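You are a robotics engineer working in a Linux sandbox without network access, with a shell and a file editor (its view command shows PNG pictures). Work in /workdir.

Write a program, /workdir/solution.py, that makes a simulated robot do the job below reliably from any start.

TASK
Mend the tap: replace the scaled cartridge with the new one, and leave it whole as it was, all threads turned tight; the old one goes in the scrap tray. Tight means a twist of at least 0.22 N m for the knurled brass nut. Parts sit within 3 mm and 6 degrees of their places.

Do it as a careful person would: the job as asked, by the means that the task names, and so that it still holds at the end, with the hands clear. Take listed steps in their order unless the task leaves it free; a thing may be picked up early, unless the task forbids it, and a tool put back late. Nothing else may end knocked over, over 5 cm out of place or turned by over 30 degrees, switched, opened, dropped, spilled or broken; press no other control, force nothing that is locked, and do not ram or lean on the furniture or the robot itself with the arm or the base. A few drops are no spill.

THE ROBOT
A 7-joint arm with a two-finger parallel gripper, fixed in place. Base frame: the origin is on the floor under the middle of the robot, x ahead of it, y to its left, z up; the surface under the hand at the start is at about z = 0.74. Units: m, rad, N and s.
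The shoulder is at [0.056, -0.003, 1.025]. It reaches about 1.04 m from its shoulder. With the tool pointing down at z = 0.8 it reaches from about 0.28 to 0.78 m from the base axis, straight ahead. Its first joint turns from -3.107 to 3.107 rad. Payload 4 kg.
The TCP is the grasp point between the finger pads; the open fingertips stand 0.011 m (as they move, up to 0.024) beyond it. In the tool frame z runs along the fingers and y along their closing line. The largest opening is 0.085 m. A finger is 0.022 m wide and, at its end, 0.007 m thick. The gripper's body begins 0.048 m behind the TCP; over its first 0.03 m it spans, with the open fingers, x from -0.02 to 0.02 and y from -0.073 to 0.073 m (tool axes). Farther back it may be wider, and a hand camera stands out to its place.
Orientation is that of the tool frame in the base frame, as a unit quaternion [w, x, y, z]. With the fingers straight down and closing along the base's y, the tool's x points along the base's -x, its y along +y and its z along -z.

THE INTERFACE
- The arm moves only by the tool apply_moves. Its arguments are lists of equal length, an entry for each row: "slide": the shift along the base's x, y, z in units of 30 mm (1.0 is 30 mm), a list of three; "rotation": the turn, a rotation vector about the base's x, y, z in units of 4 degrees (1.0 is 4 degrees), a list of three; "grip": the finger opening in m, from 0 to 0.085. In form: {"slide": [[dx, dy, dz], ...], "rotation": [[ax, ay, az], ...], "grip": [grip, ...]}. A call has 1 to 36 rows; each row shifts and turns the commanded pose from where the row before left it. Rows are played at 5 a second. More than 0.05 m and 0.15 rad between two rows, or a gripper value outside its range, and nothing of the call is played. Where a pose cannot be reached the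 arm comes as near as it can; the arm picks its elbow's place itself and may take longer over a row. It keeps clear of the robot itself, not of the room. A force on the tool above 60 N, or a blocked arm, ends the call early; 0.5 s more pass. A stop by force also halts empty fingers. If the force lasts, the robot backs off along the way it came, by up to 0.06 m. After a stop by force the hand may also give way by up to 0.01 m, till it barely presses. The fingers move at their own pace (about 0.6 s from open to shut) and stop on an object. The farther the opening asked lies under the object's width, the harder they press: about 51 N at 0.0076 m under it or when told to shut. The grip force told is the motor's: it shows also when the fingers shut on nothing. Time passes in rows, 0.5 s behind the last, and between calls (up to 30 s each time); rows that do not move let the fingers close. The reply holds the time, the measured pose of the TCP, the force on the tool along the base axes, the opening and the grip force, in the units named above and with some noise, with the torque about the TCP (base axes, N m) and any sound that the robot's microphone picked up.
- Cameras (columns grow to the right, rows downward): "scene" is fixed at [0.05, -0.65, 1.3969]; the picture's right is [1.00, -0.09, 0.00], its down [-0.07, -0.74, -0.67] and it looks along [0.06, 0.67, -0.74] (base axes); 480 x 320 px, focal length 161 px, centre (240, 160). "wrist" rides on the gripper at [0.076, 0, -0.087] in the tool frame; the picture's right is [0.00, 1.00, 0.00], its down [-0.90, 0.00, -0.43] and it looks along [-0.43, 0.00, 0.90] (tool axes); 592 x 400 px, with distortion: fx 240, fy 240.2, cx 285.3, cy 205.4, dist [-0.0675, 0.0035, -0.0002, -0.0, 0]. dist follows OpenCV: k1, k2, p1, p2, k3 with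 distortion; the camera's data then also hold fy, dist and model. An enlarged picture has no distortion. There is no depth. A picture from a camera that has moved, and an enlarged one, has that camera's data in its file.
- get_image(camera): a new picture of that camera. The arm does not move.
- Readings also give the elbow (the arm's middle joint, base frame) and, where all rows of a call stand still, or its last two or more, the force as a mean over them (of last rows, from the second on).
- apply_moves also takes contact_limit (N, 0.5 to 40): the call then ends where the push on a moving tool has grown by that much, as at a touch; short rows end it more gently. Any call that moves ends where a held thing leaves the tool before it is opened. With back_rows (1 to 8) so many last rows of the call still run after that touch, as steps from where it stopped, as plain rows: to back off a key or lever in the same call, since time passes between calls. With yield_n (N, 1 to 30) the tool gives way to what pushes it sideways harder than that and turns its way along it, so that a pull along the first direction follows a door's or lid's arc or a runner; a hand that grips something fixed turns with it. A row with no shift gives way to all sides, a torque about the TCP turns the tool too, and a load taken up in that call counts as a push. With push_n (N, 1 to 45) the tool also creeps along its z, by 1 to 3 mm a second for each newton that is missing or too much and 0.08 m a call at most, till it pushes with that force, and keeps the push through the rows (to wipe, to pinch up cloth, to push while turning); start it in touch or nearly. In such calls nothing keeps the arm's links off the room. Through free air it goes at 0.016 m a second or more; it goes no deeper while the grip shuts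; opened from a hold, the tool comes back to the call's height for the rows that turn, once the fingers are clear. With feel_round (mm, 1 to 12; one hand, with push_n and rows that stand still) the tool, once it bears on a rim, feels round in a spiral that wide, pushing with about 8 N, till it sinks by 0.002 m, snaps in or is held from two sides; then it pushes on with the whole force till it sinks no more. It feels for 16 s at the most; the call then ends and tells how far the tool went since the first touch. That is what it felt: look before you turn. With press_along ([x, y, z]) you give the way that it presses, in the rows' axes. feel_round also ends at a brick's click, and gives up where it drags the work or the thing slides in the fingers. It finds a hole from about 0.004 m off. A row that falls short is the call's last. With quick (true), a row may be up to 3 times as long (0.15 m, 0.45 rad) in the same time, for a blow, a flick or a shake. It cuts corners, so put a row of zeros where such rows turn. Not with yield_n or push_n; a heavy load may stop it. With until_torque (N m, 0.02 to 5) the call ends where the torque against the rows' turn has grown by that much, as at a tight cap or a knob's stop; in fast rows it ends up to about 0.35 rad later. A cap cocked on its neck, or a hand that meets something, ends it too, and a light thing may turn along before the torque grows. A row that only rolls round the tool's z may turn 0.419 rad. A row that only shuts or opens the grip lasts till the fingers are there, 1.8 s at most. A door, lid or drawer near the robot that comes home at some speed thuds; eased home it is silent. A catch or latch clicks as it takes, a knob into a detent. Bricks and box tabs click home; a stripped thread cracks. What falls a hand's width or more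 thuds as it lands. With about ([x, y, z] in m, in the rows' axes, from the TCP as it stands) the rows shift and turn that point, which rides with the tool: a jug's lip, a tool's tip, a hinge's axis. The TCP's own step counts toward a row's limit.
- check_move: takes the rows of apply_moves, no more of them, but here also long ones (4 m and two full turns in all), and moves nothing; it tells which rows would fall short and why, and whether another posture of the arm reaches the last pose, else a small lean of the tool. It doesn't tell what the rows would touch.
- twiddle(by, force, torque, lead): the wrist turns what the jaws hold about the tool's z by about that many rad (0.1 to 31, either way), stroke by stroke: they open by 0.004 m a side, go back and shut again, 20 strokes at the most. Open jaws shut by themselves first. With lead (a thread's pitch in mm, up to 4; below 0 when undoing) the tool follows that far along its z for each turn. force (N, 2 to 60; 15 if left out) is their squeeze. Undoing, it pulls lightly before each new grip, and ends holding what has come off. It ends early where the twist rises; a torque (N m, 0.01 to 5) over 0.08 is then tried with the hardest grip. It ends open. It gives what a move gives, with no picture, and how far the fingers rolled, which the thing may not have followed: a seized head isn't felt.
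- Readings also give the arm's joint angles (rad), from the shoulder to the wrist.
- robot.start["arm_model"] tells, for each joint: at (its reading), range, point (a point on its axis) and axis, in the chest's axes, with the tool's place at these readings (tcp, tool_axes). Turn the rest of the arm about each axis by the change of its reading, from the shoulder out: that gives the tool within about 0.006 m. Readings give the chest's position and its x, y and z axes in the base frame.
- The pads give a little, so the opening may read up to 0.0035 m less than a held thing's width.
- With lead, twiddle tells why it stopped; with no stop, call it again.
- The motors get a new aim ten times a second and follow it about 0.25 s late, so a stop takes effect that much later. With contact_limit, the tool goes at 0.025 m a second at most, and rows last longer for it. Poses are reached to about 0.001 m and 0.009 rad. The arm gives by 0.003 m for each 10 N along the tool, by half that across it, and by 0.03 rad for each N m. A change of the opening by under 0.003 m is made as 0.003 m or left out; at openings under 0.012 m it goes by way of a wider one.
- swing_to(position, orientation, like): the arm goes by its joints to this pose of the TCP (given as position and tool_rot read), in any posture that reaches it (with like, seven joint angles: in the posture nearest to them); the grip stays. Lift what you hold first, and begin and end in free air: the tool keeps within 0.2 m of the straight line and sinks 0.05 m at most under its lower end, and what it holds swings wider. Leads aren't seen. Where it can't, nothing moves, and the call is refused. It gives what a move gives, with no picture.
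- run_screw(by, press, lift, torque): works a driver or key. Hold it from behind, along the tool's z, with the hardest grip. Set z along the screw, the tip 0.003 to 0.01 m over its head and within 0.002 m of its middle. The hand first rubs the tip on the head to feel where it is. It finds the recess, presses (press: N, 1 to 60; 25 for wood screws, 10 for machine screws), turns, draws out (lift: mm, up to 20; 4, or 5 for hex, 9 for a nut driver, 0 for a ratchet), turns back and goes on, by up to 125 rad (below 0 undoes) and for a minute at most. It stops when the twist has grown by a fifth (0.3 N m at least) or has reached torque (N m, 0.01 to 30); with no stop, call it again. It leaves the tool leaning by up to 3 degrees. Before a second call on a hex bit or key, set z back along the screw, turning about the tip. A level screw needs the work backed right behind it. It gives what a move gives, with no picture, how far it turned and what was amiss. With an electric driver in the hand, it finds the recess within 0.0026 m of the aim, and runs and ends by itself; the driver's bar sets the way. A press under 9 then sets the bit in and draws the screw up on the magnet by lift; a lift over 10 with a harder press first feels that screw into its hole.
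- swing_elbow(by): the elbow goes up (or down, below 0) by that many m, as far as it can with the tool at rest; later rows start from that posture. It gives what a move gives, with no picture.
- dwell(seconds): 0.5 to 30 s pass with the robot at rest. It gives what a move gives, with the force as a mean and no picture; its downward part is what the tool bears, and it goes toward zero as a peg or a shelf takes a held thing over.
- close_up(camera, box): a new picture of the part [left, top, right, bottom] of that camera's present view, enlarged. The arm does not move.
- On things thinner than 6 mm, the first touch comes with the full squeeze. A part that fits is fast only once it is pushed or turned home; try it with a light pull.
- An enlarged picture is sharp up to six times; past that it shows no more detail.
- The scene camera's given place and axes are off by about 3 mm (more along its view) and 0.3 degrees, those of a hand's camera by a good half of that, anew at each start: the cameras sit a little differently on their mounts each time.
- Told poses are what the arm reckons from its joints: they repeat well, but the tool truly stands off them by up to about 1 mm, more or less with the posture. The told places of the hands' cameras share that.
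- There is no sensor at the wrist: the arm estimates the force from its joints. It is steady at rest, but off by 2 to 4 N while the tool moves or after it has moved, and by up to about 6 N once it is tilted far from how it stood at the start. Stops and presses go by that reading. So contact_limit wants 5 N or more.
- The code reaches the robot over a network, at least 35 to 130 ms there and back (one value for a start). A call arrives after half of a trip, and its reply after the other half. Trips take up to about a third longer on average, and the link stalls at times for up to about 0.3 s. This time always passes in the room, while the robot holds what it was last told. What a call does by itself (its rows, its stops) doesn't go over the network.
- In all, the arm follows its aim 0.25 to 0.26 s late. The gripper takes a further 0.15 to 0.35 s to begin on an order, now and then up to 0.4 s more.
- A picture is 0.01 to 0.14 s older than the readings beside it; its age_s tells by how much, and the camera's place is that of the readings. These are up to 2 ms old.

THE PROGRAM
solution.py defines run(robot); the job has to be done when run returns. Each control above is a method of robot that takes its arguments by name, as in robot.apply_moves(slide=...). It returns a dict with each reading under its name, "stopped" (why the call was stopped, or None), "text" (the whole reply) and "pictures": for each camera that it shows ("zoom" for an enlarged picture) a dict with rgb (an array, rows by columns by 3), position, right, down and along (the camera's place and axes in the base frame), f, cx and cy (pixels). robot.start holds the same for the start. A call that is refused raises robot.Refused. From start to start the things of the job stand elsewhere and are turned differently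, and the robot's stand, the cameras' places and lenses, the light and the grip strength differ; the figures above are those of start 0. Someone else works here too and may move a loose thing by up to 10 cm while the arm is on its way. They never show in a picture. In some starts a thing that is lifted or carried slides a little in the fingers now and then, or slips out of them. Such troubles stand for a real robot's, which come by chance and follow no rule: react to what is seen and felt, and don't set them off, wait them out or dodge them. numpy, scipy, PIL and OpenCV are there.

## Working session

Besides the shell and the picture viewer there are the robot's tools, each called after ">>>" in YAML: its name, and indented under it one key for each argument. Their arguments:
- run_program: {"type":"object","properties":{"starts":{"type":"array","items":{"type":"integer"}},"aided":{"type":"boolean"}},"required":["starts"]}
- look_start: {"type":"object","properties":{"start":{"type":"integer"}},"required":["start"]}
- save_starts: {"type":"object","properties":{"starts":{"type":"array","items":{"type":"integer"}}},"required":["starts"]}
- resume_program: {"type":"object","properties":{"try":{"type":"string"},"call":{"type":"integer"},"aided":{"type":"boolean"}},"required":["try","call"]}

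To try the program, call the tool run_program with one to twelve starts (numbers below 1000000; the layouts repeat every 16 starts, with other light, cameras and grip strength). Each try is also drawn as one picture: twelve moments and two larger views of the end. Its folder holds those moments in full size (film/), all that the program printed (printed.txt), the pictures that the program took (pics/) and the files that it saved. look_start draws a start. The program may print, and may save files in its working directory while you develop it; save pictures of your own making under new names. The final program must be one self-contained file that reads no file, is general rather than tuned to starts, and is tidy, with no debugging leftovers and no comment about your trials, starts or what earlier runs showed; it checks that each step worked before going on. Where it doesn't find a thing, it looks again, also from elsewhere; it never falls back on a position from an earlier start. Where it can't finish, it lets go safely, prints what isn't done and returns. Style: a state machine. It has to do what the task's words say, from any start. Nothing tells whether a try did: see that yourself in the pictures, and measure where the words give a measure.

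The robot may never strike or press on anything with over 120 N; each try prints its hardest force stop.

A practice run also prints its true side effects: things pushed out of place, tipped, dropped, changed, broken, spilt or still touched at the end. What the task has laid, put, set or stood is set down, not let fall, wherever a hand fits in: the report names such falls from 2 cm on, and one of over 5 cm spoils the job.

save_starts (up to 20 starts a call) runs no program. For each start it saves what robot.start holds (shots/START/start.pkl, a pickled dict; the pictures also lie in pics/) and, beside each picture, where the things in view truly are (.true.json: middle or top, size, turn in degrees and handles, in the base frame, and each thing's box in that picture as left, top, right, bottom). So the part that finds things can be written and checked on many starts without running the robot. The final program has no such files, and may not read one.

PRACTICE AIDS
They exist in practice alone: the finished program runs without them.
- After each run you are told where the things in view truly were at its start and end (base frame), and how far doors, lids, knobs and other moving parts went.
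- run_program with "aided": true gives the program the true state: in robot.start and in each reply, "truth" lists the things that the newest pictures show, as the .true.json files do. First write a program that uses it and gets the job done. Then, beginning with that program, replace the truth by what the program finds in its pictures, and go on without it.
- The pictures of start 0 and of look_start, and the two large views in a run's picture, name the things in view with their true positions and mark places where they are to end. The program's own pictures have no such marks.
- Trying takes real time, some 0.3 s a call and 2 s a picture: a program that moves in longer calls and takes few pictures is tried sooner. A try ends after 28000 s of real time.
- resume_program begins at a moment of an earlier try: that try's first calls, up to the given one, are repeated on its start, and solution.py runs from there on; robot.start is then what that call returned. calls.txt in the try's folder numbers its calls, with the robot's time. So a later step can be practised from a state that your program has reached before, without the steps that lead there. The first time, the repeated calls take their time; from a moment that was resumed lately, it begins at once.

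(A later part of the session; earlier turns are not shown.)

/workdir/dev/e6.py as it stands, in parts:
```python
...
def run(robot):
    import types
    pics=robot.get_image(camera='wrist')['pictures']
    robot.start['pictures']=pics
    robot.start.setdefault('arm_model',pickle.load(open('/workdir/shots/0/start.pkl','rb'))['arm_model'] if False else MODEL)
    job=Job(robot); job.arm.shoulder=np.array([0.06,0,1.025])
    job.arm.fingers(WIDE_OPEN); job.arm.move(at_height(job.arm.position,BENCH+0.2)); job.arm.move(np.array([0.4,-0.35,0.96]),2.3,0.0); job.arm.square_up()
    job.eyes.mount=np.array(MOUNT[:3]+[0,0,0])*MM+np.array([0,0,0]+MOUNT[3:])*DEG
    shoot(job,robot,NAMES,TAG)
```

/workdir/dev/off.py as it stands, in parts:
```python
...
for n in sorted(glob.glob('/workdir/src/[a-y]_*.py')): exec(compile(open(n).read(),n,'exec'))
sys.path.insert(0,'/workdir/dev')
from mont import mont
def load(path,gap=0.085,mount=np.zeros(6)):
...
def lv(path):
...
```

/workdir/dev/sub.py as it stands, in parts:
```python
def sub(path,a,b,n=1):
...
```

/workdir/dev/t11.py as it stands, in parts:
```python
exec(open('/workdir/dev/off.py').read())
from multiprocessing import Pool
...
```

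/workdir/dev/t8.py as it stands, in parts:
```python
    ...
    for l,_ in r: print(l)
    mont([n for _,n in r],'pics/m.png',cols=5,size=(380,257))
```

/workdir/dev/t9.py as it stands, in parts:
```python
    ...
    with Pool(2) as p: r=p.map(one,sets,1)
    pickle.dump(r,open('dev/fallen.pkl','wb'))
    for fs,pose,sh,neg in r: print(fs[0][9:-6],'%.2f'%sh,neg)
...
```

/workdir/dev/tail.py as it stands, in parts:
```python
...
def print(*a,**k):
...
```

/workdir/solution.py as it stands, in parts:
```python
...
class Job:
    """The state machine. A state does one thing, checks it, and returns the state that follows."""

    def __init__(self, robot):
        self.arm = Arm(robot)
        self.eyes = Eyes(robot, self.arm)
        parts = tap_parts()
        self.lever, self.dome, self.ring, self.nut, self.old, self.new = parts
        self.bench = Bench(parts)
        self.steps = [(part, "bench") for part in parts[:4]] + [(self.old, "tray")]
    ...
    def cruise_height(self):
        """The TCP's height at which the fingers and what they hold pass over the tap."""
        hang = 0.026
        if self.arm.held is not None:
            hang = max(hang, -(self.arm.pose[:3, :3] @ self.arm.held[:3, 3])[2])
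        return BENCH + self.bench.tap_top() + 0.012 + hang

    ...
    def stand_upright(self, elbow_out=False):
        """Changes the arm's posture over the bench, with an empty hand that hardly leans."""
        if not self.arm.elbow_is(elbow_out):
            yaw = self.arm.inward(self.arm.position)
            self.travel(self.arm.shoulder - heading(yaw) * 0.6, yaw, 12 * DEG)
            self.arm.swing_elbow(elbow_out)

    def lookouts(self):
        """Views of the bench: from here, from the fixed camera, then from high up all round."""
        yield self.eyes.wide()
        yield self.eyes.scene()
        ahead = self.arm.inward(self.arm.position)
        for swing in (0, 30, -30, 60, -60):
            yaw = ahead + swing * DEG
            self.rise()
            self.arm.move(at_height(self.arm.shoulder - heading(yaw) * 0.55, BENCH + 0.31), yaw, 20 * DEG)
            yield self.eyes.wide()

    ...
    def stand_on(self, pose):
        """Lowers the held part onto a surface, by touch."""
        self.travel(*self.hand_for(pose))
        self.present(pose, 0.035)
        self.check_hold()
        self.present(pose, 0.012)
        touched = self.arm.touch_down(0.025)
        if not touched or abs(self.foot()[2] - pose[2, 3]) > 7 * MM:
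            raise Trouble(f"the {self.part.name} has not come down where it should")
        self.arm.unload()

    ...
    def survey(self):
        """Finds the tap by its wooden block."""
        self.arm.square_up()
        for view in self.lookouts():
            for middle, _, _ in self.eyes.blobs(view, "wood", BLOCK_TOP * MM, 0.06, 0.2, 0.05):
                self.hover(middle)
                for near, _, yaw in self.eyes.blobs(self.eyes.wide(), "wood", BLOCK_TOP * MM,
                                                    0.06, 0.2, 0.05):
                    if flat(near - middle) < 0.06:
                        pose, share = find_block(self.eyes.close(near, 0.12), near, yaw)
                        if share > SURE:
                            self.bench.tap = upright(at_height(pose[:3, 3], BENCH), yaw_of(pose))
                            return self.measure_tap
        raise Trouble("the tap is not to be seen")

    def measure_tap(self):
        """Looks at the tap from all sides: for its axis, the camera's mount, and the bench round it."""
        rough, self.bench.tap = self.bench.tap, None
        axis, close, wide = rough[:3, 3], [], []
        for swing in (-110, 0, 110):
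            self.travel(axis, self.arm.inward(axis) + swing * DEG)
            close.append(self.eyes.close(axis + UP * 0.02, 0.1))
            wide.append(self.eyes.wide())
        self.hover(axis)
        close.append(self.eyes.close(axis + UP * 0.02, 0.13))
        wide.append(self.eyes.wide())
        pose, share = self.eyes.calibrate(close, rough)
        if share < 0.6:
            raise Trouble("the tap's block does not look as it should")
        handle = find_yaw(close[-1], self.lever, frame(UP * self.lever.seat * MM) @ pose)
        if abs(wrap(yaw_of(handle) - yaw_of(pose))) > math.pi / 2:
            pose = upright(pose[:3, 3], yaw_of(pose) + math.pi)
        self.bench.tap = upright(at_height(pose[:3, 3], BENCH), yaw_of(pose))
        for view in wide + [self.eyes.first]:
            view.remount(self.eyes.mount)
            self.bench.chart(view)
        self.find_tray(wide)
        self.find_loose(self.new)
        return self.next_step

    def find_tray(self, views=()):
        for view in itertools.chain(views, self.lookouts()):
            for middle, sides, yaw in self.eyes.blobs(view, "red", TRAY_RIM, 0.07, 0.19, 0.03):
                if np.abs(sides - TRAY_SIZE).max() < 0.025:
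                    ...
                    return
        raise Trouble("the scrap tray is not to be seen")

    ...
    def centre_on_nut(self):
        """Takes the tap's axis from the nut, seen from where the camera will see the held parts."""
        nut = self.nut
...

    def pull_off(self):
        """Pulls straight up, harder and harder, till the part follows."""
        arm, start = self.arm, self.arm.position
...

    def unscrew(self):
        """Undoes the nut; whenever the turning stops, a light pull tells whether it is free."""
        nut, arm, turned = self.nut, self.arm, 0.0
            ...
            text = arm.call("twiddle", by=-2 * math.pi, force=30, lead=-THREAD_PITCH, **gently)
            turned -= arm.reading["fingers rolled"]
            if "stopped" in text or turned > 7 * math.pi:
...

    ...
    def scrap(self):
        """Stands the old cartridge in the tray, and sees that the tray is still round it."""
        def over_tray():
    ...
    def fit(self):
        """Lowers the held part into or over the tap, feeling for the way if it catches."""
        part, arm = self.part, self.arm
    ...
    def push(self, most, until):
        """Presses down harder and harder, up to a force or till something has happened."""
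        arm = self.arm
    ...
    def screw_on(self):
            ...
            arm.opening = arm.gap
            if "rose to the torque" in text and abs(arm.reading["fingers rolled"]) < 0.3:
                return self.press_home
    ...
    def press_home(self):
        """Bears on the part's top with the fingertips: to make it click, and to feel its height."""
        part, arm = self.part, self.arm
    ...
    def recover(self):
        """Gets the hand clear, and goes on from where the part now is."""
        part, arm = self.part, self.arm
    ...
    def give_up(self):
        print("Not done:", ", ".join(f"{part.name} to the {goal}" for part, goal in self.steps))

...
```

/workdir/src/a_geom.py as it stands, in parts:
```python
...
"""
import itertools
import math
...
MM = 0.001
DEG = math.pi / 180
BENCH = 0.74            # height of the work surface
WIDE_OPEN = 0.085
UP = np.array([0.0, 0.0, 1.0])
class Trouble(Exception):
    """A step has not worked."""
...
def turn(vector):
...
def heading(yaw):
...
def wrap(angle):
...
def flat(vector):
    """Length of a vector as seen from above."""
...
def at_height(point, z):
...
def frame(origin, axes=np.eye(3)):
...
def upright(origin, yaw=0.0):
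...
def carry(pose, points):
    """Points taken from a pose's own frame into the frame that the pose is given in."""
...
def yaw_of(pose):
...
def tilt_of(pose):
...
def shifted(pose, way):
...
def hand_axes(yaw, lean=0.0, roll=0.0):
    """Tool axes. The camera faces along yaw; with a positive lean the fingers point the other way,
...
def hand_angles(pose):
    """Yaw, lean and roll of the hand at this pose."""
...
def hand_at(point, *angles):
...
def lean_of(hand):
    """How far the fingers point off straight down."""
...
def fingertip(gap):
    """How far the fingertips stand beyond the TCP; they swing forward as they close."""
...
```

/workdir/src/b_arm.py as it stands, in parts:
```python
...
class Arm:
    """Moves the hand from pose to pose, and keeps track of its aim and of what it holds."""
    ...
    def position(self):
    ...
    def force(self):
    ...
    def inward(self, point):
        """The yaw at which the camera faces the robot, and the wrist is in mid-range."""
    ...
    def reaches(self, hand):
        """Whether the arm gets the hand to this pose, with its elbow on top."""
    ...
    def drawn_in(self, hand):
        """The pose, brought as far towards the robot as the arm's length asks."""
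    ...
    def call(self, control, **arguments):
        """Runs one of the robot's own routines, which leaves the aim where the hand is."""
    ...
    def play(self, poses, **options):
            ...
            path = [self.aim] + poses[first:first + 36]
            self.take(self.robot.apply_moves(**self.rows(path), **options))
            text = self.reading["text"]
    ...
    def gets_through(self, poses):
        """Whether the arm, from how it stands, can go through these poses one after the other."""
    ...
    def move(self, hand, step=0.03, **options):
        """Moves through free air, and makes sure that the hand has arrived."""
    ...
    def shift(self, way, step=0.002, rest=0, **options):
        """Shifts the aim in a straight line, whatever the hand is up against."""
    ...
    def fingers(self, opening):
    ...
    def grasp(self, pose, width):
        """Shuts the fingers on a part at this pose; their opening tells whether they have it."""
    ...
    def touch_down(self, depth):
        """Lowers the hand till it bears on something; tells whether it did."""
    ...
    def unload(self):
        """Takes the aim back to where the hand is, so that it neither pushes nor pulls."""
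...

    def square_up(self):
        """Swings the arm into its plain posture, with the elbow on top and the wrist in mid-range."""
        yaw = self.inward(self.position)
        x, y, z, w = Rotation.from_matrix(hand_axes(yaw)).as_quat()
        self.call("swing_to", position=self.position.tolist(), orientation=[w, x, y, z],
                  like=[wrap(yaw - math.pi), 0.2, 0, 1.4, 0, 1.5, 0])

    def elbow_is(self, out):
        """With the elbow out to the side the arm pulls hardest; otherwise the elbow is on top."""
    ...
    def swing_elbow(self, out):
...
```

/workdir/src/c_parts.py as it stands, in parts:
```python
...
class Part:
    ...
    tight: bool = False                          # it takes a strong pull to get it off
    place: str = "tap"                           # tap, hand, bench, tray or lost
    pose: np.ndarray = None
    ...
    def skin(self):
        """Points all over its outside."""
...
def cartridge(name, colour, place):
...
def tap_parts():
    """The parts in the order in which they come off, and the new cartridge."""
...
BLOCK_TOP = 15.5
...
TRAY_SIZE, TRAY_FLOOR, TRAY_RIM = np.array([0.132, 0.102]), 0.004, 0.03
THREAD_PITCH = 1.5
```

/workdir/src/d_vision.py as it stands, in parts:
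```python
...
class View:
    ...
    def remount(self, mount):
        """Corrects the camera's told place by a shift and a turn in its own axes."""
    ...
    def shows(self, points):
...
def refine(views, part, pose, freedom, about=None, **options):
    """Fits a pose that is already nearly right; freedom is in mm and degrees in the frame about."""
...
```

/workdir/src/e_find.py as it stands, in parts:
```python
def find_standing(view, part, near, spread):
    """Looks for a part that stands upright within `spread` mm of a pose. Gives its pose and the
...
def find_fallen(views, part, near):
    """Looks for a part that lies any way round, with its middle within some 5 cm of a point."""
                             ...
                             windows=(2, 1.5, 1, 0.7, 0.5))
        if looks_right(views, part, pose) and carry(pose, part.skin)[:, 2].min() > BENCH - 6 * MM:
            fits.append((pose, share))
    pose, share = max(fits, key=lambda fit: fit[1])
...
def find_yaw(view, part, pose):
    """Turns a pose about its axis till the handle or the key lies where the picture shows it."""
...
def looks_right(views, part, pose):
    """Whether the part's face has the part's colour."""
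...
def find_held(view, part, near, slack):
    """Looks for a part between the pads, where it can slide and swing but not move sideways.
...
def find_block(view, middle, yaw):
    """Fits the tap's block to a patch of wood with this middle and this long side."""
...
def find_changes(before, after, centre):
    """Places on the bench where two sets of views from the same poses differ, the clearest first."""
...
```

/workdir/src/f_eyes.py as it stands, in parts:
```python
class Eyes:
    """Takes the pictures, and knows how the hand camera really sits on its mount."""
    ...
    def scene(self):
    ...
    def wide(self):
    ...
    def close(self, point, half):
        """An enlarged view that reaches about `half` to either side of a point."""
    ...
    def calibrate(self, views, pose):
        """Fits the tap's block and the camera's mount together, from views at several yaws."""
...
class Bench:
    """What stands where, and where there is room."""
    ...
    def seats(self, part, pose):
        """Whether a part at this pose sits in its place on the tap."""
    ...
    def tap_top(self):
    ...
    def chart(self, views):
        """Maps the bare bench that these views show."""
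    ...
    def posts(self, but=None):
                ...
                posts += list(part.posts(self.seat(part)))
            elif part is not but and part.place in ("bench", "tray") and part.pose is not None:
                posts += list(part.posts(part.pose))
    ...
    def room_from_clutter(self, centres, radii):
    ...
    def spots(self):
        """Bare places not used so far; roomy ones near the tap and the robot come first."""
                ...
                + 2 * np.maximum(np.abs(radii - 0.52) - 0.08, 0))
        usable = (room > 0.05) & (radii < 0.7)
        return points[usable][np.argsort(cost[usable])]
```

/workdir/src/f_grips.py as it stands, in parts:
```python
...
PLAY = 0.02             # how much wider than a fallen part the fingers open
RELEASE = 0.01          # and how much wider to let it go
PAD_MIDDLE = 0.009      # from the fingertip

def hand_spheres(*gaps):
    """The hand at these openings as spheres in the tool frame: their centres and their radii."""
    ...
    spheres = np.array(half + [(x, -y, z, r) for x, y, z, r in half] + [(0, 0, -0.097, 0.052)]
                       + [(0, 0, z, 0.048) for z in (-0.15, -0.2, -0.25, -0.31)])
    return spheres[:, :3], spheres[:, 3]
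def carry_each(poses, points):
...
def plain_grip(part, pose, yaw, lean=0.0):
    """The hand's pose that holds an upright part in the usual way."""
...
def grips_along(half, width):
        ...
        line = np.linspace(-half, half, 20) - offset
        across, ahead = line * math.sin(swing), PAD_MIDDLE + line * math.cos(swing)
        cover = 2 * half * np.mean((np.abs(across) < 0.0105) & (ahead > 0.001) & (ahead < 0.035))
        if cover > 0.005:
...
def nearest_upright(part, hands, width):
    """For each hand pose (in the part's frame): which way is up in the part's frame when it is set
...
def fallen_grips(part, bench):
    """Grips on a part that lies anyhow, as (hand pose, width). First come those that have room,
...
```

```bash
cd /workdir && cat > src/g_job.py <<'E'


# ---------------------------------------------------------------------------- the job

PULL_LEAN = 42 * DEG    # leaning keeps the wrist near the shoulder, which then has strength to spare
TIGHT = 0.65            # N m on the nut, with a margin over what the task asks
SURE = 0.42             # share of an outline that has to lie on edges
HIGH = BENCH + 0.25     # the TCP's height at which it clears the tap whatever hangs on either
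PATIENCE = 12           # setbacks for each part


def level(hand, z):
    return frame(at_height(hand[:3, 3], z), hand[:3, :3])


def backed(hand, distance):
    return hand @ frame(-UP * distance)


class Job:
    """The state machine. A state does one thing, checks it, and returns the state that follows."""

    def __init__(self, robot):
        self.arm = Arm(robot)
        self.eyes = Eyes(robot, self.arm)
        parts = tap_parts()
        self.lever, self.dome, self.ring, self.nut, self.old, self.new = parts
        self.bench = Bench(parts, self.arm)
        self.steps = [(part, "bench") for part in parts[:4]] + [(self.old, "tray")]
        self.steps += [(part, "tap") for part in (self.new, self.nut, self.ring, self.dome, self.lever)]
        self.part, self.goal = self.steps[0]
        self.setbacks = dict.fromkeys(parts, 0)
        self.second_go = False  # the part has been driven home once in vain
        self.failed_grips = []
        self.reference = []     # views of the bench as it was at first

    def run(self):
        state = self.survey
        while state is not None and self.setbacks[self.part] < PATIENCE:
            try:
                state = state()
            except (Trouble, self.arm.robot.Refused) as trouble:
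                print(f"{self.part.name}, {state.__name__}: {trouble}")
                self.setbacks[self.part] += 1
                state = self.recover
        if self.steps:
            self.give_up()

    # ------------------------------------------------------------------ getting about

    def cruise_height(self):
        """The TCP's height at which the fingers and what they hold pass over the tap."""
        if self.part.place in ("lost", "fallen"):
            return HIGH
        hang = 0.026
        if self.arm.held is not None:
            hang = max(hang, self.arm.position[2] - self.foot()[2])
        return self.bench.tap_top() + 0.012 + hang

    def aloft(self, hand):
        return level(hand, self.cruise_height())

    def rise(self, height=0.0):
        height = max(height, self.cruise_height())
        if self.arm.position[2] < height - 3 * MM:
            self.arm.move(self.arm.drawn_in(level(self.arm.aim, height)), step=0.01)

    def travel(self, hand):
        self.rise()
        self.arm.move(self.aloft(hand))

    def ahead(self, radius, lean=0.0, swing=0.0):
        """A pose of the hand at this radius, on its present bearing or swung off it."""
        yaw = self.arm.inward(self.arm.position) + swing
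        return hand_at(self.arm.shoulder - heading(yaw) * radius, yaw, lean)

    def hover(self, point, aside=0.0):
        """Brings the camera over a point; for a far one the hand stays back, and leans to look out."""
        yaw, radius = self.arm.inward(point), self.arm.radius(point)
        back = radius - np.clip(radius - self.eyes.offset, 0.3, 0.65)
        self.travel(hand_at(point + heading(yaw) * back + heading(yaw + math.pi / 2) * aside,
                            yaw, np.clip(3 * (radius - 0.73), 0, 45 * DEG)))

    def set_elbow(self, out):
        """Changes the arm's posture over the bench, with an empty hand that hardly leans."""
        if not self.arm.elbow_is(out):
            self.travel(self.ahead(0.6, 12 * DEG))
            self.arm.swing_elbow(out)

    def regroup(self):
        """Takes the empty hand up high, and the arm into its plain posture."""
        self.rise(HIGH)
        self.arm.square_up(level(self.ahead(0.5), HIGH + 0.02))

    # ------------------------------------------------------------------ finding things

    def lookouts(self):
        """Views of the bench: from here, from the fixed camera, then from high up all round."""
        yield self.eyes.wide()
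        yield self.eyes.scene()
        for hand in [self.ahead(0.55, 25 * DEG, swing * DEG) for swing in (0, 30, -30, 60, -60)]:
            self.rise(HIGH)
            self.arm.move(level(hand, HIGH + 0.06))
            yield self.eyes.wide()

    def look_round(self):
        """Views to all sides from high over the tap, always from the same poses."""
        axis, views = at_height(self.bench.tap[:3, 3], HIGH), []
        self.rise(HIGH)
        for swing in (110, 0, -110):
            self.arm.move(self.arm.drawn_in(hand_at(axis, self.arm.inward(axis) + swing * DEG)))
            views.append(self.eyes.wide())
        return views

    def mask_known(self, views, but=None):
        for view in views:
            view.posts = self.bench.posts(but) + [0, 0, 0.008, 0.006]
        return views

    def find_tray(self, views=()):
        for view in itertools.chain(views, self.lookouts()):
            for middle, sides, yaw in self.eyes.blobs(view, "red", TRAY_RIM, 0.07, 0.19, 0.03):
                if np.abs(sides - TRAY_SIZE).max() < 0.025:
                    self.bench.tray = upright(at_height(middle, BENCH + TRAY_FLOOR), yaw)
                    return
        raise Trouble("the scrap tray is not to be seen")

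    def sight(self, part):
        """Whether the part stands upright on the bench about where it is thought to."""
        near = upright(at_height(part.pose[:3, 3], BENCH))
        self.hover(near[:3, 3])
        view = self.eyes.close(near[:3, 3] + UP * part.height / 2, max(0.06, part.length + 0.015))
        pose, share = find_standing(view, part, near, 25)
        if share > SURE:
            part.place, part.pose = "bench", pose
        return share > SURE

    def study(self, part, place):
        """The part's pose if it lies near this place, whichever way round."""
        for _ in range(2):
            views = []
            for aside in (-0.08, 0.0, 0.08):
                self.hover(place, aside)
                views.append(self.eyes.close(place, 0.1))
                views[-1].posts = self.bench.posts(part)
            pose, share = find_fallen(views, part, place)
            place, before = carry(pose, UP * part.height / 2), place
            if share < SURE - 0.08 or np.linalg.norm(place - before) < 0.025:
                break
        return pose if share > SURE + 0.04 else None

    def suspects(self, part):
        """Places where a loose part may be, the likeliest first."""
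        axis, low = self.bench.tap[:3, 3], BENCH + 0.025
        if part.pose is not None:
            yield at_height(part.pose[:3, 3], low)
        if part.place == "lost":
            views = self.mask_known(self.look_round(), part)
            yield from (at_height(place, low) for place in find_changes(self.reference, views, axis)[:4])
            yield from (at_height(axis, z) for z in (self.bench.tap_top() - 0.015, BENCH + 0.075))
        known = self.bench.posts(part)[:, :2]
        for view in self.lookouts():
            blobs = self.eyes.blobs(view, part.colour, min(part.height / 2, 0.025),
                                    min(part.radius, part.height), part.radius + part.length + part.height + 0.02)
            places = [at_height(middle, low) for middle, _, _ in blobs
                      if cdist([middle[:2]], known).min() > 0.025]
            yield from sorted(places, key=lambda place: flat(place - axis))[:3]

    def find_loose(self, part):
        """Looks for a part that is not in the hand, and notes how it lies; tells whether it is found."""
        if part.pose is not None:
            if part.place == "bench" and self.sight(part):
                return True
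            part.place = "lost"
        studied = []
        for place in self.suspects(part):
            if all(np.linalg.norm(place - other) > 0.03 for other in studied):
                studied.append(place)
                pose = self.study(part, place)
                if pose is not None:
                    part.place, part.pose = "tap" if self.bench.seats(part, pose) else "fallen", pose
                    if tilt_of(pose) < 10 * DEG and abs(pose[2, 3] - BENCH) < 6 * MM:
                        self.sight(part)
                    return True
        return False

    # ------------------------------------------------------------------ holding a part

    def open_for(self, part):
        self.arm.fingers(part.width * MM + 0.026)

    def close_on(self, part):
        """Takes the part in the usual way; the pads bring it square between them."""
        if not self.arm.grasp(part.pose, part.width * MM):
            part.place = "lost"
            raise Trouble("the fingers have not got it")
        hand = hand_at(self.arm.position, *hand_angles(self.arm.pose)[:2])
        self.arm.held = np.linalg.inv(hand) @ part.pose
        self.arm.held[1, 3] = 0

    def let_go(self, place):
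        part = self.part
        part.place, part.pose, self.arm.held = place, self.arm.pose @ self.arm.held, None
        self.open_for(part)

    def check_hold(self):
        """Makes sure that the part is in the fingers, and from an upright hand sees if it has slid."""
        part, arm = self.part, self.arm
        if not arm.holds:
            raise Trouble("it is no longer in the fingers")
        if part.place == "fallen" or lean_of(arm.pose) > 15 * DEG:
            return
        view = self.eyes.close(carry(arm.pose @ arm.held, UP * min(part.height / 2, 0.03)), 0.04)
        for slack in ((4, 6), (12, 30)):
            pose, share = find_held(view, part, view.tool @ arm.held, slack)
            if share > SURE:
                arm.held = np.linalg.inv(view.tool) @ pose
                return

    def foot(self):
        return carry(self.arm.pose, self.arm.held[:3, 3])

    def hand_for(self, pose):
        """The hand's pose that has the held part at this pose."""
        return pose @ np.linalg.inv(self.arm.held)

    def facing(self, point, rest=np.eye(4)):
        """The turn of the held part at a point with which the camera faces the robot."""
        return self.arm.inward(point) - hand_angles(self.hand_for(rest))[0]

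    def present(self, pose, height):
        """Holds the part at some height over a pose."""
        self.arm.move(shifted(self.hand_for(pose), UP * height), step=0.015)

    def free_pose(self, rest=np.eye(4), retreat=0.0):
        """A pose for the held part at a free spot, where it is easy to take again. rest is how it is
        to rest there, and retreat how far the hand will draw back."""
        part, arm, bench = self.part, self.arm, self.bench
        centres, radii = hand_spheres(WIDE_OPEN)
        plain = part.place == "hand"
        for most, spot in itertools.product((0, 30, 180) if plain else (180,), bench.spots()):
            usual = arm.inward(spot) + math.pi * part.keyed if plain and part.lines else self.facing(spot, rest)
            for swing in sorted(range(-most, most + 1, 15), key=abs):
                standing = upright(spot, usual + swing * DEG)
                hand = self.hand_for(standing @ rest)
                path = [self.aloft(hand), hand, backed(hand, retreat), self.aloft(backed(hand, retreat))]
                if not all(map(arm.reaches, path)):
                    continue
                spheres = carry_each(np.array(path[1:3] + [plain_grip(part, standing, arm.inward(spot))]), centres)
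                posts = part.posts(standing)
                if (bench.room(spheres, radii, part).min() > 0.025
                        and bench.room_from_clutter(spheres, radii).min() > 0
                        and bench.room(posts[:, [0, 1, 3]] * [1, 1, 0], posts[:, 2], part) > 0.025
                        and arm.gets_through(path)):
                    bench.used.append(spot)
                    return standing @ rest
        raise Trouble("there is no room for it")

    def set_down(self, pose):
        """Lowers the held part onto a surface, by touch."""
        self.travel(self.hand_for(pose))
        self.present(pose, 0.035)
        self.check_hold()
        self.present(pose, 0.02)
        if not self.arm.touch_down(0.035) or abs(self.foot()[2] - pose[2, 3]) > 0.012:
            raise Trouble("it has not come down where it should")
        self.arm.unload()

    # ------------------------------------------------------------------ states: looking

    def survey(self):
        """Finds the tap by its wooden block."""
        self.arm.square_up(hand_at(self.arm.position, self.arm.inward(self.arm.position)))
        for view in self.lookouts():
            for middle, _, _ in self.eyes.blobs(view, "wood", BLOCK_TOP * MM, 0.06, 0.2, 0.05):
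                self.hover(middle)
                for near, _, yaw in self.eyes.blobs(self.eyes.wide(), "wood", BLOCK_TOP * MM,
                                                    0.06, 0.2, 0.05):
                    if flat(near - middle) < 0.06:
                        pose, share = find_block(self.eyes.close(near, 0.12), near, yaw)
                        if share > SURE:
                            self.bench.tap = upright(at_height(pose[:3, 3], BENCH), yaw_of(pose))
                            return self.measure_tap
        raise Trouble("the tap is not to be seen")

    def measure_tap(self):
        """Looks at the tap from all sides: for its axis and the spout's side, and the camera's mount."""
        axis, views = self.bench.tap[:3, 3], []
        for swing in (-110, 0, 110):
            self.travel(hand_at(axis, self.arm.inward(axis) + swing * DEG))
            views.append(self.eyes.close(axis + UP * 0.02, 0.1))
        self.hover(axis)
        views.append(self.eyes.close(axis + UP * 0.02, 0.13))
        pose, share = self.eyes.calibrate(views, self.bench.tap)
        if share < 0.6:
            raise Trouble("the tap's block does not look as it should")
        handle = find_yaw(views[-1], self.lever, shifted(pose, UP * self.lever.seat * MM))
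        flip = math.pi * (abs(wrap(yaw_of(handle) - yaw_of(pose))) > math.pi / 2)
        self.bench.tap = upright(at_height(pose[:3, 3], BENCH), yaw_of(pose) + flip)
        return self.map_bench

    def map_bench(self):
        """Finds the free room round the tap, the scrap tray and the new cartridge."""
        self.eyes.first.remount(self.eyes.mount)
        views = [self.eyes.wide()] + self.look_round()
        self.bench.chart(views + [self.eyes.first])
        self.find_tray(views)
        self.hover(self.bench.tap[:3, 3])
        if not self.find_loose(self.new):
            raise Trouble("the new cartridge is not to be seen")
        self.reference = self.mask_known(views[1:])
        return self.next_step

    def locate(self):
        """Looks where and how a loose part lies now."""
        part = self.part
        self.rise()
        self.set_elbow(out=False)
        self.open_for(part)
        if not self.find_loose(part):
            self.setbacks[part] += 3
            if self.goal != "tap":
                part.place = "tap"
            raise Trouble("it is not to be seen")
        if part.place == "tap":
            return self.next_step
        if self.goal == "tray" and self.bench.in_tray(carry(part.pose, UP * part.height / 2)):
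            part.place = "tray"
            return self.step_done
        if part.place == "fallen" or self.choose_yaw(part) is None:
            return self.take_fallen
        return self.step_done if self.goal == "bench" else self.pick

    # ------------------------------------------------------------------ states: sequence

    def next_step(self):
        if not self.steps:
            return self.withdraw
        self.part, self.goal = self.steps[0]
        if self.part.place != "tap":
            return self.locate
        if self.goal != "tap":
            return self.grip_fitted
        return self.screw_on if self.part is self.nut else self.press_home

    def put_away(self):
        """The state that takes the held part off the hand, other than by fitting it."""
        if self.part.place == "fallen":
            return self.stand_up
        return self.scrap if self.goal == "tray" else self.park

    def step_done(self):
        self.rise()
        self.steps.pop(0)
        self.second_go = False
        return self.next_step

    def withdraw(self):
        self.rise()
        self.arm.fingers(WIDE_OPEN)
        self.arm.move(level(self.ahead(0.42), HIGH + 0.05))

    # ------------------------------------------------------------------ states: taking apart

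    def grip_fitted(self):
        part = self.part
        part.pose = self.bench.seat(part)
        yaw = yaw_of(self.bench.tap) if part.lines else self.arm.inward(part.pose[:3, 3])
        hand = plain_grip(part, part.pose, yaw, PULL_LEAN * part.tight)
        self.set_elbow(out=part.tight)
        self.open_for(part)
        self.travel(hand)
        self.arm.move(hand, step=0.008, contact_limit=12)
        if part is self.nut:
            return self.centre_on_nut
        self.close_on(part)
        return self.pull_off

    def centre_on_nut(self):
        """Takes the tap's axis from the nut, seen from where the camera will see the held parts."""
        nut, arm = self.nut, self.arm
        view = self.eyes.close(nut.pose[:3, 3] + UP * nut.height / 2, 0.04)
        pose, share = refine([view], nut, nut.pose, [1.5, 1.5, 1, 0.01, 0.01, 0.01],
                             windows=(2, 1.2, 0.8, 0.5, 0.4, 0.3))
        if share > SURE:
            self.bench.tap[:2, 3] = nut.pose[:2, 3] = pose[:2, 3]
            arm.move(frame(at_height(pose[:3, 3], arm.aim[2, 3]), arm.aim[:3, :3]))
        return self.unscrew

    def pull_off(self):
        """Pulls straight up, harder and harder, till the part follows."""
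        arm, start = self.arm, self.arm.position
        while arm.position[2] - start[2] < (self.part.entry + 5) * MM:
            if arm.aim[2, 3] - arm.position[2] > 0.03 or not arm.shift(UP * 0.004, rest=1):
                raise Trouble("it does not come off")
            if arm.position[2] - start[2] > 0.004:
                self.part.place = "hand" if not arm.holds else self.part.place
        return self.lift_off

    def unscrew(self):
        """Undoes the nut; whenever the turning stops, a light pull tells whether it is free."""
        nut, arm, turned = self.nut, self.arm, 0.0
        for _ in range(8):
            gently = {"torque": 0.4} if turned > math.pi else {}
            text = arm.call("twiddle", by=-2 * math.pi, force=30, lead=-THREAD_PITCH, **gently)
            turned -= arm.reading["fingers rolled"]
            if "stopped" in text or turned > 7 * math.pi:
                nut.pose = shifted(self.bench.seat(nut), UP * nut.entry * MM)
                self.close_on(nut)
                start = arm.position
                arm.shift(UP * 0.005, rest=2)
                if arm.position[2] - start[2] > 3.5 * MM:
                    return self.lift_off
                arm.unload()
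        raise Trouble("it does not come off")

    def lift_off(self):
        self.part.place = "hand"
        self.rise()
        self.check_hold()
        return self.put_away()

    def park(self):
        """Stands the held part on the bench."""
        self.set_down(self.free_pose())
        self.let_go("bench")
        part = self.part
        part.pose = upright(at_height(part.pose[:3, 3], BENCH), yaw_of(part.pose))
        return self.step_done if self.goal == "bench" else self.locate

    def scrap(self):
        """Stands the old cartridge in the tray, and sees that the tray is still round it."""
        def in_tray():
            middle = self.bench.tray[:3, 3]
            return upright(middle, self.facing(middle))

        hand = self.hand_for(in_tray())
        self.travel(shifted(hand, heading(hand_angles(hand)[0]) * 0.06))
        self.find_tray()
        self.set_down(in_tray())
        self.let_go("tray")
        self.rise()
        self.set_elbow(out=False)
        self.hover(self.bench.tray[:3, 3])
        self.find_tray()
        if not self.bench.in_tray(self.part.pose[:3, 3]):
            self.part.place = "bench"
            raise Trouble("it has missed the tray")
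        return self.step_done

    # ------------------------------------------------------------------ states: putting together

    def choose_yaw(self, part):
        """The yaw for the usual grip on a part that stands on the bench, if there is one with room."""
        if part.lines:
            usual, step = yaw_of(part.pose) + math.pi * part.keyed, 90 if part.keyed else 180
        else:
            usual, step = self.arm.inward(part.pose[:3, 3]), 15
        centres, radii = hand_spheres(part.width * MM, part.width * MM + 0.026)
        options = []
        for yaw in usual + np.arange(0, 360, step) * DEG:
            hand = plain_grip(part, part.pose, yaw)
            room = self.bench.room(carry(hand, centres), radii, part)
            if room > 3 * MM and all(self.arm.reaches(level(hand, z)) for z in (
                    hand[2, 3], self.cruise_height() + part.hold * MM / 2)):
                options.append((min(room / 0.004, 3) - 0.1 * abs(wrap(yaw - usual)), yaw))
        return max(options)[1] if options else None

    def pick(self):
        """Takes a part that stands on the bench, with a last look just over it."""
        part, arm = self.part, self.arm
        yaw = self.choose_yaw(part)
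        hand = plain_grip(part, part.pose, yaw)
        self.travel(hand)
        arm.move(shifted(hand, UP * (part.height - part.hold * MM + 0.012)), step=0.015)
        view = self.eyes.close(part.pose[:3, 3] + UP * part.height / 2, 0.045)
        pose, share = refine([view], part, part.pose, [2, 2, 0.3, 0.01, 0.01, 2 * bool(part.lines) + 0.01],
                             windows=(2, 1.2, 0.8, 0.5, 0.4))
        if share < SURE or not looks_right([view], part, pose):
            raise Trouble("it is no longer where it was")
        part.pose = pose
        arm.move(plain_grip(part, pose, yaw), step=0.004, contact_limit=8)
        self.close_on(part)
        part.place = "hand"
        arm.shift(UP * 0.02, step=0.005)
        self.check_hold()
        return self.fit if self.goal == "tap" else self.put_away()

    def fit(self):
        """Lowers the held part into or over the tap, feeling for the way if it catches."""
        part, arm = self.part, self.arm
        seat = self.bench.seat(part)
        if not part.lines:
            seat = upright(seat[:3, 3], self.facing(seat[:3, 3]))
        hand = self.hand_for(seat)
        if lean_of(hand) > 12 * DEG or abs(wrap(hand_angles(hand)[0] - arm.inward(seat[:3, 3]))) > 125 * DEG:
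            self.setbacks[part] += 1
            return self.park
        clear = self.bench.tap_top() + 0.005 - seat[2, 3]
        self.travel(hand)
        self.check_hold()
        self.present(seat, clear)
        arm.sounds = ""
        arm.touch_down(clear + 0.008)
        if self.foot()[2] - seat[2, 3] > (part.entry + 2.5) * MM:
            self.feel_round()
        if self.foot()[2] - seat[2, 3] > (part.entry + 2.5) * MM:
            raise Trouble("it does not go on")
        if part.keyed:
            self.push(30, until=lambda: self.foot()[2] < seat[2, 3] + 0.5 * MM)
        arm.unload()
        self.let_go("tap")
        return self.next_step

    def feel_round(self):
        self.arm.call("apply_moves", slide=[[0, 0, 0]] * 3, rotation=[[0, 0, 0]] * 3,
                      grip=[self.arm.opening] * 3, push_n=10, feel_round=3, press_along=[0, 0, -1])

    def push(self, most, until):
        """Presses down harder and harder, up to a force or till something has happened."""
        arm = self.arm
        while not until() and arm.force[2] < most and arm.position[2] - arm.aim[2, 3] < 0.045:
            if not arm.shift(-UP * 0.003, step=0.0015, rest=1):
                break

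    def come_over(self, hand):
        """Brings the open hand to a pose on the tap's axis: directly if it is there already."""
        if flat(self.arm.position - hand[:3, 3]) > 0.01:
            self.travel(hand)
        self.arm.move(level(self.arm.aim, hand[2, 3]), step=0.008, contact_limit=12)
        self.arm.move(hand, step=0.003)

    def screw_on(self):
        nut, arm = self.nut, self.arm
        entry = shifted(self.bench.seat(nut), UP * nut.entry * MM)
        self.come_over(plain_grip(nut, entry, arm.inward(entry[:3, 3])))
        for _ in range(7):
            text = arm.call("twiddle", by=2 * math.pi, force=30, lead=THREAD_PITCH, torque=TIGHT)
            arm.opening = arm.gap
            if "rose to the torque" in text and abs(arm.reading["fingers rolled"]) < 0.3:
                return self.press_home
        raise Trouble("it does not get tight")

    def press_home(self):
        """Bears on the part's top with the fingertips: to make it click, and to feel its height."""
        part, arm = self.part, self.arm
        clicks = part in (self.dome, self.lever)
        top = self.bench.seat(part)[:3, 3] + UP * (part.height + fingertip(part.crown * MM))
        over = hand_at(top + UP * 0.012, arm.inward(top))
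        self.come_over(over)
        arm.fingers(part.crown * MM)
        arm.touch_down(0.018)
        if part.tight:
            self.push(52 if clicks else 25, until=lambda: clicks and "snap" in arm.sounds)
            arm.unload()
        proud = arm.position[2] - top[2]
        arm.move(over, step=0.004)
        if abs(proud) > 2.5 * MM or clicks and "snap" not in arm.sounds:
            raise Trouble(f"it is not home ({proud / MM:.1f} mm)")
        return self.step_done

    # ------------------------------------------------------------------ states: when it goes wrong

    def recover(self):
        """Gets the hand clear, and goes on from where the part now is."""
        part, arm = self.part, self.arm
        arm.unload()
        if not self.reference:
            self.rise(HIGH)
            return self.survey
        if arm.holds and part.place != "tap":
            self.rise()
            return self.put_away()
        if arm.held is not None and not arm.holds:
            part.place, part.pose = "lost", None
        arm.held = None
        arm.fingers(max(arm.opening, part.width * MM + 0.026))
        self.regroup()
        if part.place == "tap" and self.goal == "tap":
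            if self.second_go:
                self.steps.insert(0, (part, "bench"))
            self.second_go = not self.second_go
        return self.next_step

    def take_fallen(self):
        """Takes a part that has fallen over, or that stands where the usual grip cannot get at it."""
        part, arm = self.part, self.arm
        part.place = "fallen"
        self.setbacks[part] += 1
        for hand, width in fallen_grips(part, self.bench):
            before = backed(hand, 0.04)
            path = [self.aloft(before), before, hand, self.aloft(hand)]
            if (all(np.abs(hand - other).max() > 0.3 for other in self.failed_grips)
                    and all(map(arm.reaches, path)) and arm.gets_through(path)):
                break
        else:
            self.failed_grips.clear()
            raise Trouble("the hand cannot get at it")
        self.failed_grips.append(hand)
        arm.fingers(width + PLAY)
        self.travel(before)
        arm.move(shifted(before, UP * 0.05), step=0.015)
        arm.move(before, step=0.005, contact_limit=10)
        arm.move(hand, step=0.004, contact_limit=10)
        if not arm.grasp(part.pose, width):
            raise Trouble("the fingers have not got it")
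        self.failed_grips.clear()
        self.rise()
        return self.stand_up

    def stand_up(self):
        """Sets the part down so nearly upright that it tips onto its foot."""
        part, arm = self.part, self.arm
        up = nearest_upright(part, np.linalg.inv(arm.held)[None], arm.width)[0]
        hinge = np.cross(heading(math.atan2(up[1], up[0])), UP)
        rest = frame(-UP * (part.skin @ up).min(), turn(hinge * math.acos(up[2])))
        self.set_down(self.free_pose(rest, RETREAT))
        part.place, part.pose, arm.held = "lost", arm.pose @ arm.held, None
        arm.fingers(arm.width + RELEASE)
        arm.move(backed(arm.aim, RETREAT), step=0.006)
        self.regroup()
        return self.locate

    def give_up(self):
        """Sets down what the hand holds, gets clear, and tells what is left undone."""
        print("Not done:", ", ".join(f"{part.name} to the {goal}" for part, goal in self.steps))
        with contextlib.suppress(Trouble, self.arm.robot.Refused):
            self.arm.unload()
            if self.arm.holds and self.part.place != "tap":
                self.put_away()()
        with contextlib.suppress(Trouble, self.arm.robot.Refused):
            if self.arm.holds and self.part.place != "tap":
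                self.arm.touch_down(0.3)
            self.arm.held = None
            self.arm.fingers(WIDE_OPEN)
            self.regroup()


def run(robot):
    Job(robot).run()
E
python3 - <<'E'
import sys; sys.path.insert(0,'/workdir/dev')
from sub import sub
sub('src/g_job.py','''            if arm.position[2] - start[2] > 0.004:
                self.part.place = "hand" if not arm.holds else self.part.place
''','')
sub('src/a_geom.py','import itertools','import contextlib\nimport itertools')
sub('src/b_arm.py','''    def square_up(self):
        """Swings the arm into its plain posture, with the elbow on top and the wrist in mid-range."""
        yaw = self.inward(self.position)
        x, y, z, w = Rotation.from_matrix(hand_axes(yaw)).as_quat()
        self.call("swing_to", position=self.position.tolist(), orientation=[w, x, y, z],
                  like=[wrap(yaw - math.pi), 0.2, 0, 1.4, 0, 1.5, 0])''','''    def square_up(self, hand):
        """Swings the hand to a pose, and the arm into its plain posture with the elbow on top."""
        x, y, z, w = Rotation.from_matrix(hand[:3, :3]).as_quat()
        self.call("swing_to", position=hand[:3, 3].tolist(), orientation=[w, x, y, z],
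                  like=[wrap(self.inward(hand[:3, 3]) - math.pi), 0.2, 0, 1.4, 0, 1.5, 0])''')
sub('src/f_grips.py','PAD_MIDDLE = 0.009 ','RETREAT = 0.1           # how far the hand then draws back\nPAD_MIDDLE = 0.009 ')
sub('src/f_grips.py','(-0.15, -0.2, -0.25, -0.31)','(-0.15, -0.2, -0.25, -0.3, -0.34)')
sub('src/f_grips.py','''across, ahead = line''','''across, depth = line''')
sub('src/f_grips.py','''(ahead > 0.001) & (ahead < 0.035)''','''(depth > 0.001) & (depth < 0.035)''')
sub('src/f_eyes.py','''            elif part is not but and part.place in ("bench", "tray") and part.pose is not None:''','''            elif part is not but and part.pose is not None:''')
sub('src/f_eyes.py','(radii < 0.7)','(radii < 0.66)')
sub('src/e_find.py','''        if looks_right(views, part, pose) and carry(pose, part.skin)[:, 2].min() > BENCH - 6 * MM:
''','''        skin = carry(pose, part.skin)
        if (looks_right(views, part, pose) and skin[:, 2].min() > BENCH - 6 * MM
                and np.mean([view.shows(skin) for view in views]) > 0.4):
''')
sub('src/c_parts.py','# tap, hand, bench, tray or lost','# tap, hand, bench, tray, lost or fallen')
E
cat > dev/t12.py <<'E'
exec(open('/workdir/dev/off.py').read())
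import types
st=pickle.load(open('shots/0/start.pkl','rb')); arm=Arm(types.SimpleNamespace(start=st))
for fs,pose,sh,neg in pickle.load(open('dev/fallen.pkl','rb')):
    v,part,d=lv(fs[0])
    if 'tap' not in d:
        if '023' not in fs[0]: continue
        run='runs/030_start2'
    else: run=os.path.dirname(fs[0])
    R=[lv(f'{run}/ref_r{k}.pkl') for k in range(3)]
    parts=tap_parts(); b=Bench(parts,arm); b.tap,b.tray=R[0][2]['tap'],R[0][2]['tray']; b.chart([r[0] for r in R])
    part=[p for p in parts if p.name==part.name][0]
    for p in parts[:parts.index(part)+1]: p.place='lost'
    if part.reversible: pose=pose@frame(UP*part.height,turn([0,math.pi,0])) if pose[2,2]<0 else pose
    part.pose=pose; t0=time.time(); G=fallen_grips(part,b); t1=time.time()
    ok=[(k,h,w) for k,(h,w) in enumerate(G[:3000]) if all(map(arm.reaches,[level(backed(h,.04),HIGH),backed(h,.04),h,level(h,HIGH)]))]
    if not ok: print(fs[0][5:-6],len(G),'none'); continue
    k,h,w=ok[0]; up=nearest_upright(part,(np.linalg.inv(pose)@h)[None],w)[0]; a=hand_angles(h); loc=np.linalg.inv(pose)@h
    c,r=hand_spheres(w,w+PLAY)
    print(fs[0][5:-6],'t%.0f r%.2f'%(tilt_of(pose)/DEG,arm.radius(pose[:3,3])),len(G),'k',k,'w %.0f twist %.0f lean %.0f roll %.0f'%(w*1e3,wrap(a[0]-arm.inward(h[:3,3]))/DEG,a[1]/DEG,a[2]/DEG),'-> tilt %.0f lean %.0f'%(math.acos(up[2])/DEG,math.acos(-up@loc[:3,2])/DEG),'pinch',np.round(carry(loc,UP*(fingertip(w)-PAD_MIDDLE))*1e3),'room %.0f clut %.0f floor %.1f'%(b.room(carry(h,c),r,part)*1e3,b.room_from_clutter(carry(h,c),r)*1e3,((carry(h,c)[:,2]-r).min()-BENCH)*1e3),'%.1fs'%(t1-t0))
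cv2.imwrite('pics/m.png',np.hstack([b.bare*255,np.clip(b.clear*2000,0,255)]).astype(np.uint8))
E
python3 dev/t12.py
```

```text
023_start2/ t115 r0.51 197 k 150 w 47 twist -14 lean 4 roll -35 -> tilt 51 lean 74 pinch [-0.  0. -5.] room 13 clut 46 floor 1.7 0.4s
030_start0/lever_ t173 r0.48 1254 k 149 w 47 twist 39 lean 64 roll -4 -> tilt 57 lean 53 pinch [0. 0. 1.] room 9 clut 54 floor 6.1 0.4s
030_start0/limit_ t1 r0.61 8 k 0 w 28 twist -81 lean 76 roll 1 -> tilt 24 lean 51 pinch [-0.  0. 13.] room 1 clut -18 floor 6.1 0.5s
030_start0/old_ t83 r0.64 938 k 79 w 35 twist -1 lean 2 roll 0 -> tilt 6 lean 79 pinch [ 0. -0. 33.] room 37 clut 51 floor 10.3 0.8s
030_start2/dome_ t180 r0.69 5521 k 4 w 54 twist -5 lean 75 roll -0 -> tilt 51 lean 54 pinch [0. 0. 4.] room 22 clut 6 floor 10.0 1.0s
030_start2/nut_ t1 r0.48 524 k 5 w 49 twist -152 lean -9 roll 0 -> tilt 0 lean 10 pinch [-0. -0. 16.] room 147 clut -3 floor 4.6 0.5s
030_start3/dome_ t180 r0.44 1879 k 0 w 54 twist -131 lean -55 roll -0 -> tilt 51 lean 74 pinch [-0. -0.  7.] room 13 clut 24 floor 8.7 0.9s
030_start3/lever_ t174 r0.52 652 k 0 w 47 twist -78 lean -35 roll 4 -> tilt 63 lean 87 pinch [0. 0. 1.] room 12 clut 29 floor 7.0 0.5s
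030_start5/dome_ t180 r0.69 2695 k 725 w 54 twist 139 lean -5 roll 0 -> tilt 99 lean 76 pinch [-0. -0.  4.] room 10 clut 41 floor 23.7 1.0s
030_start5/nut_ t179 r0.54 1461 k 9 w 49 twist -71 lean -44 roll -0 -> tilt 63 lean 72 pinch [-0. -0.  1.] room 19 clut -1 floor 2.3 0.6s
030_start5/old_ t91 r0.65 412 k 12 w 35 twist -0 lean 4 roll -0 -> tilt 18 lean 77 pinch [ 0. -0. 27.] room 20 clut 5 floor 7.5 0.8s
030_start8/dome_ t180 r0.49 3091 k 8 w 54 twist 141 lean -55 roll -0 -> tilt 51 lean 74 pinch [-0. -0.  7.] room 34 clut 86 floor 8.7 1.0s
030_start8/lever_ t174 r0.55 629 k 0 w 47 twist 154 lean -49 roll -1 -> tilt 54 lean 71 pinch [0. 0. 1.] room 12 clut 51 floor 7.0 0.4s
```

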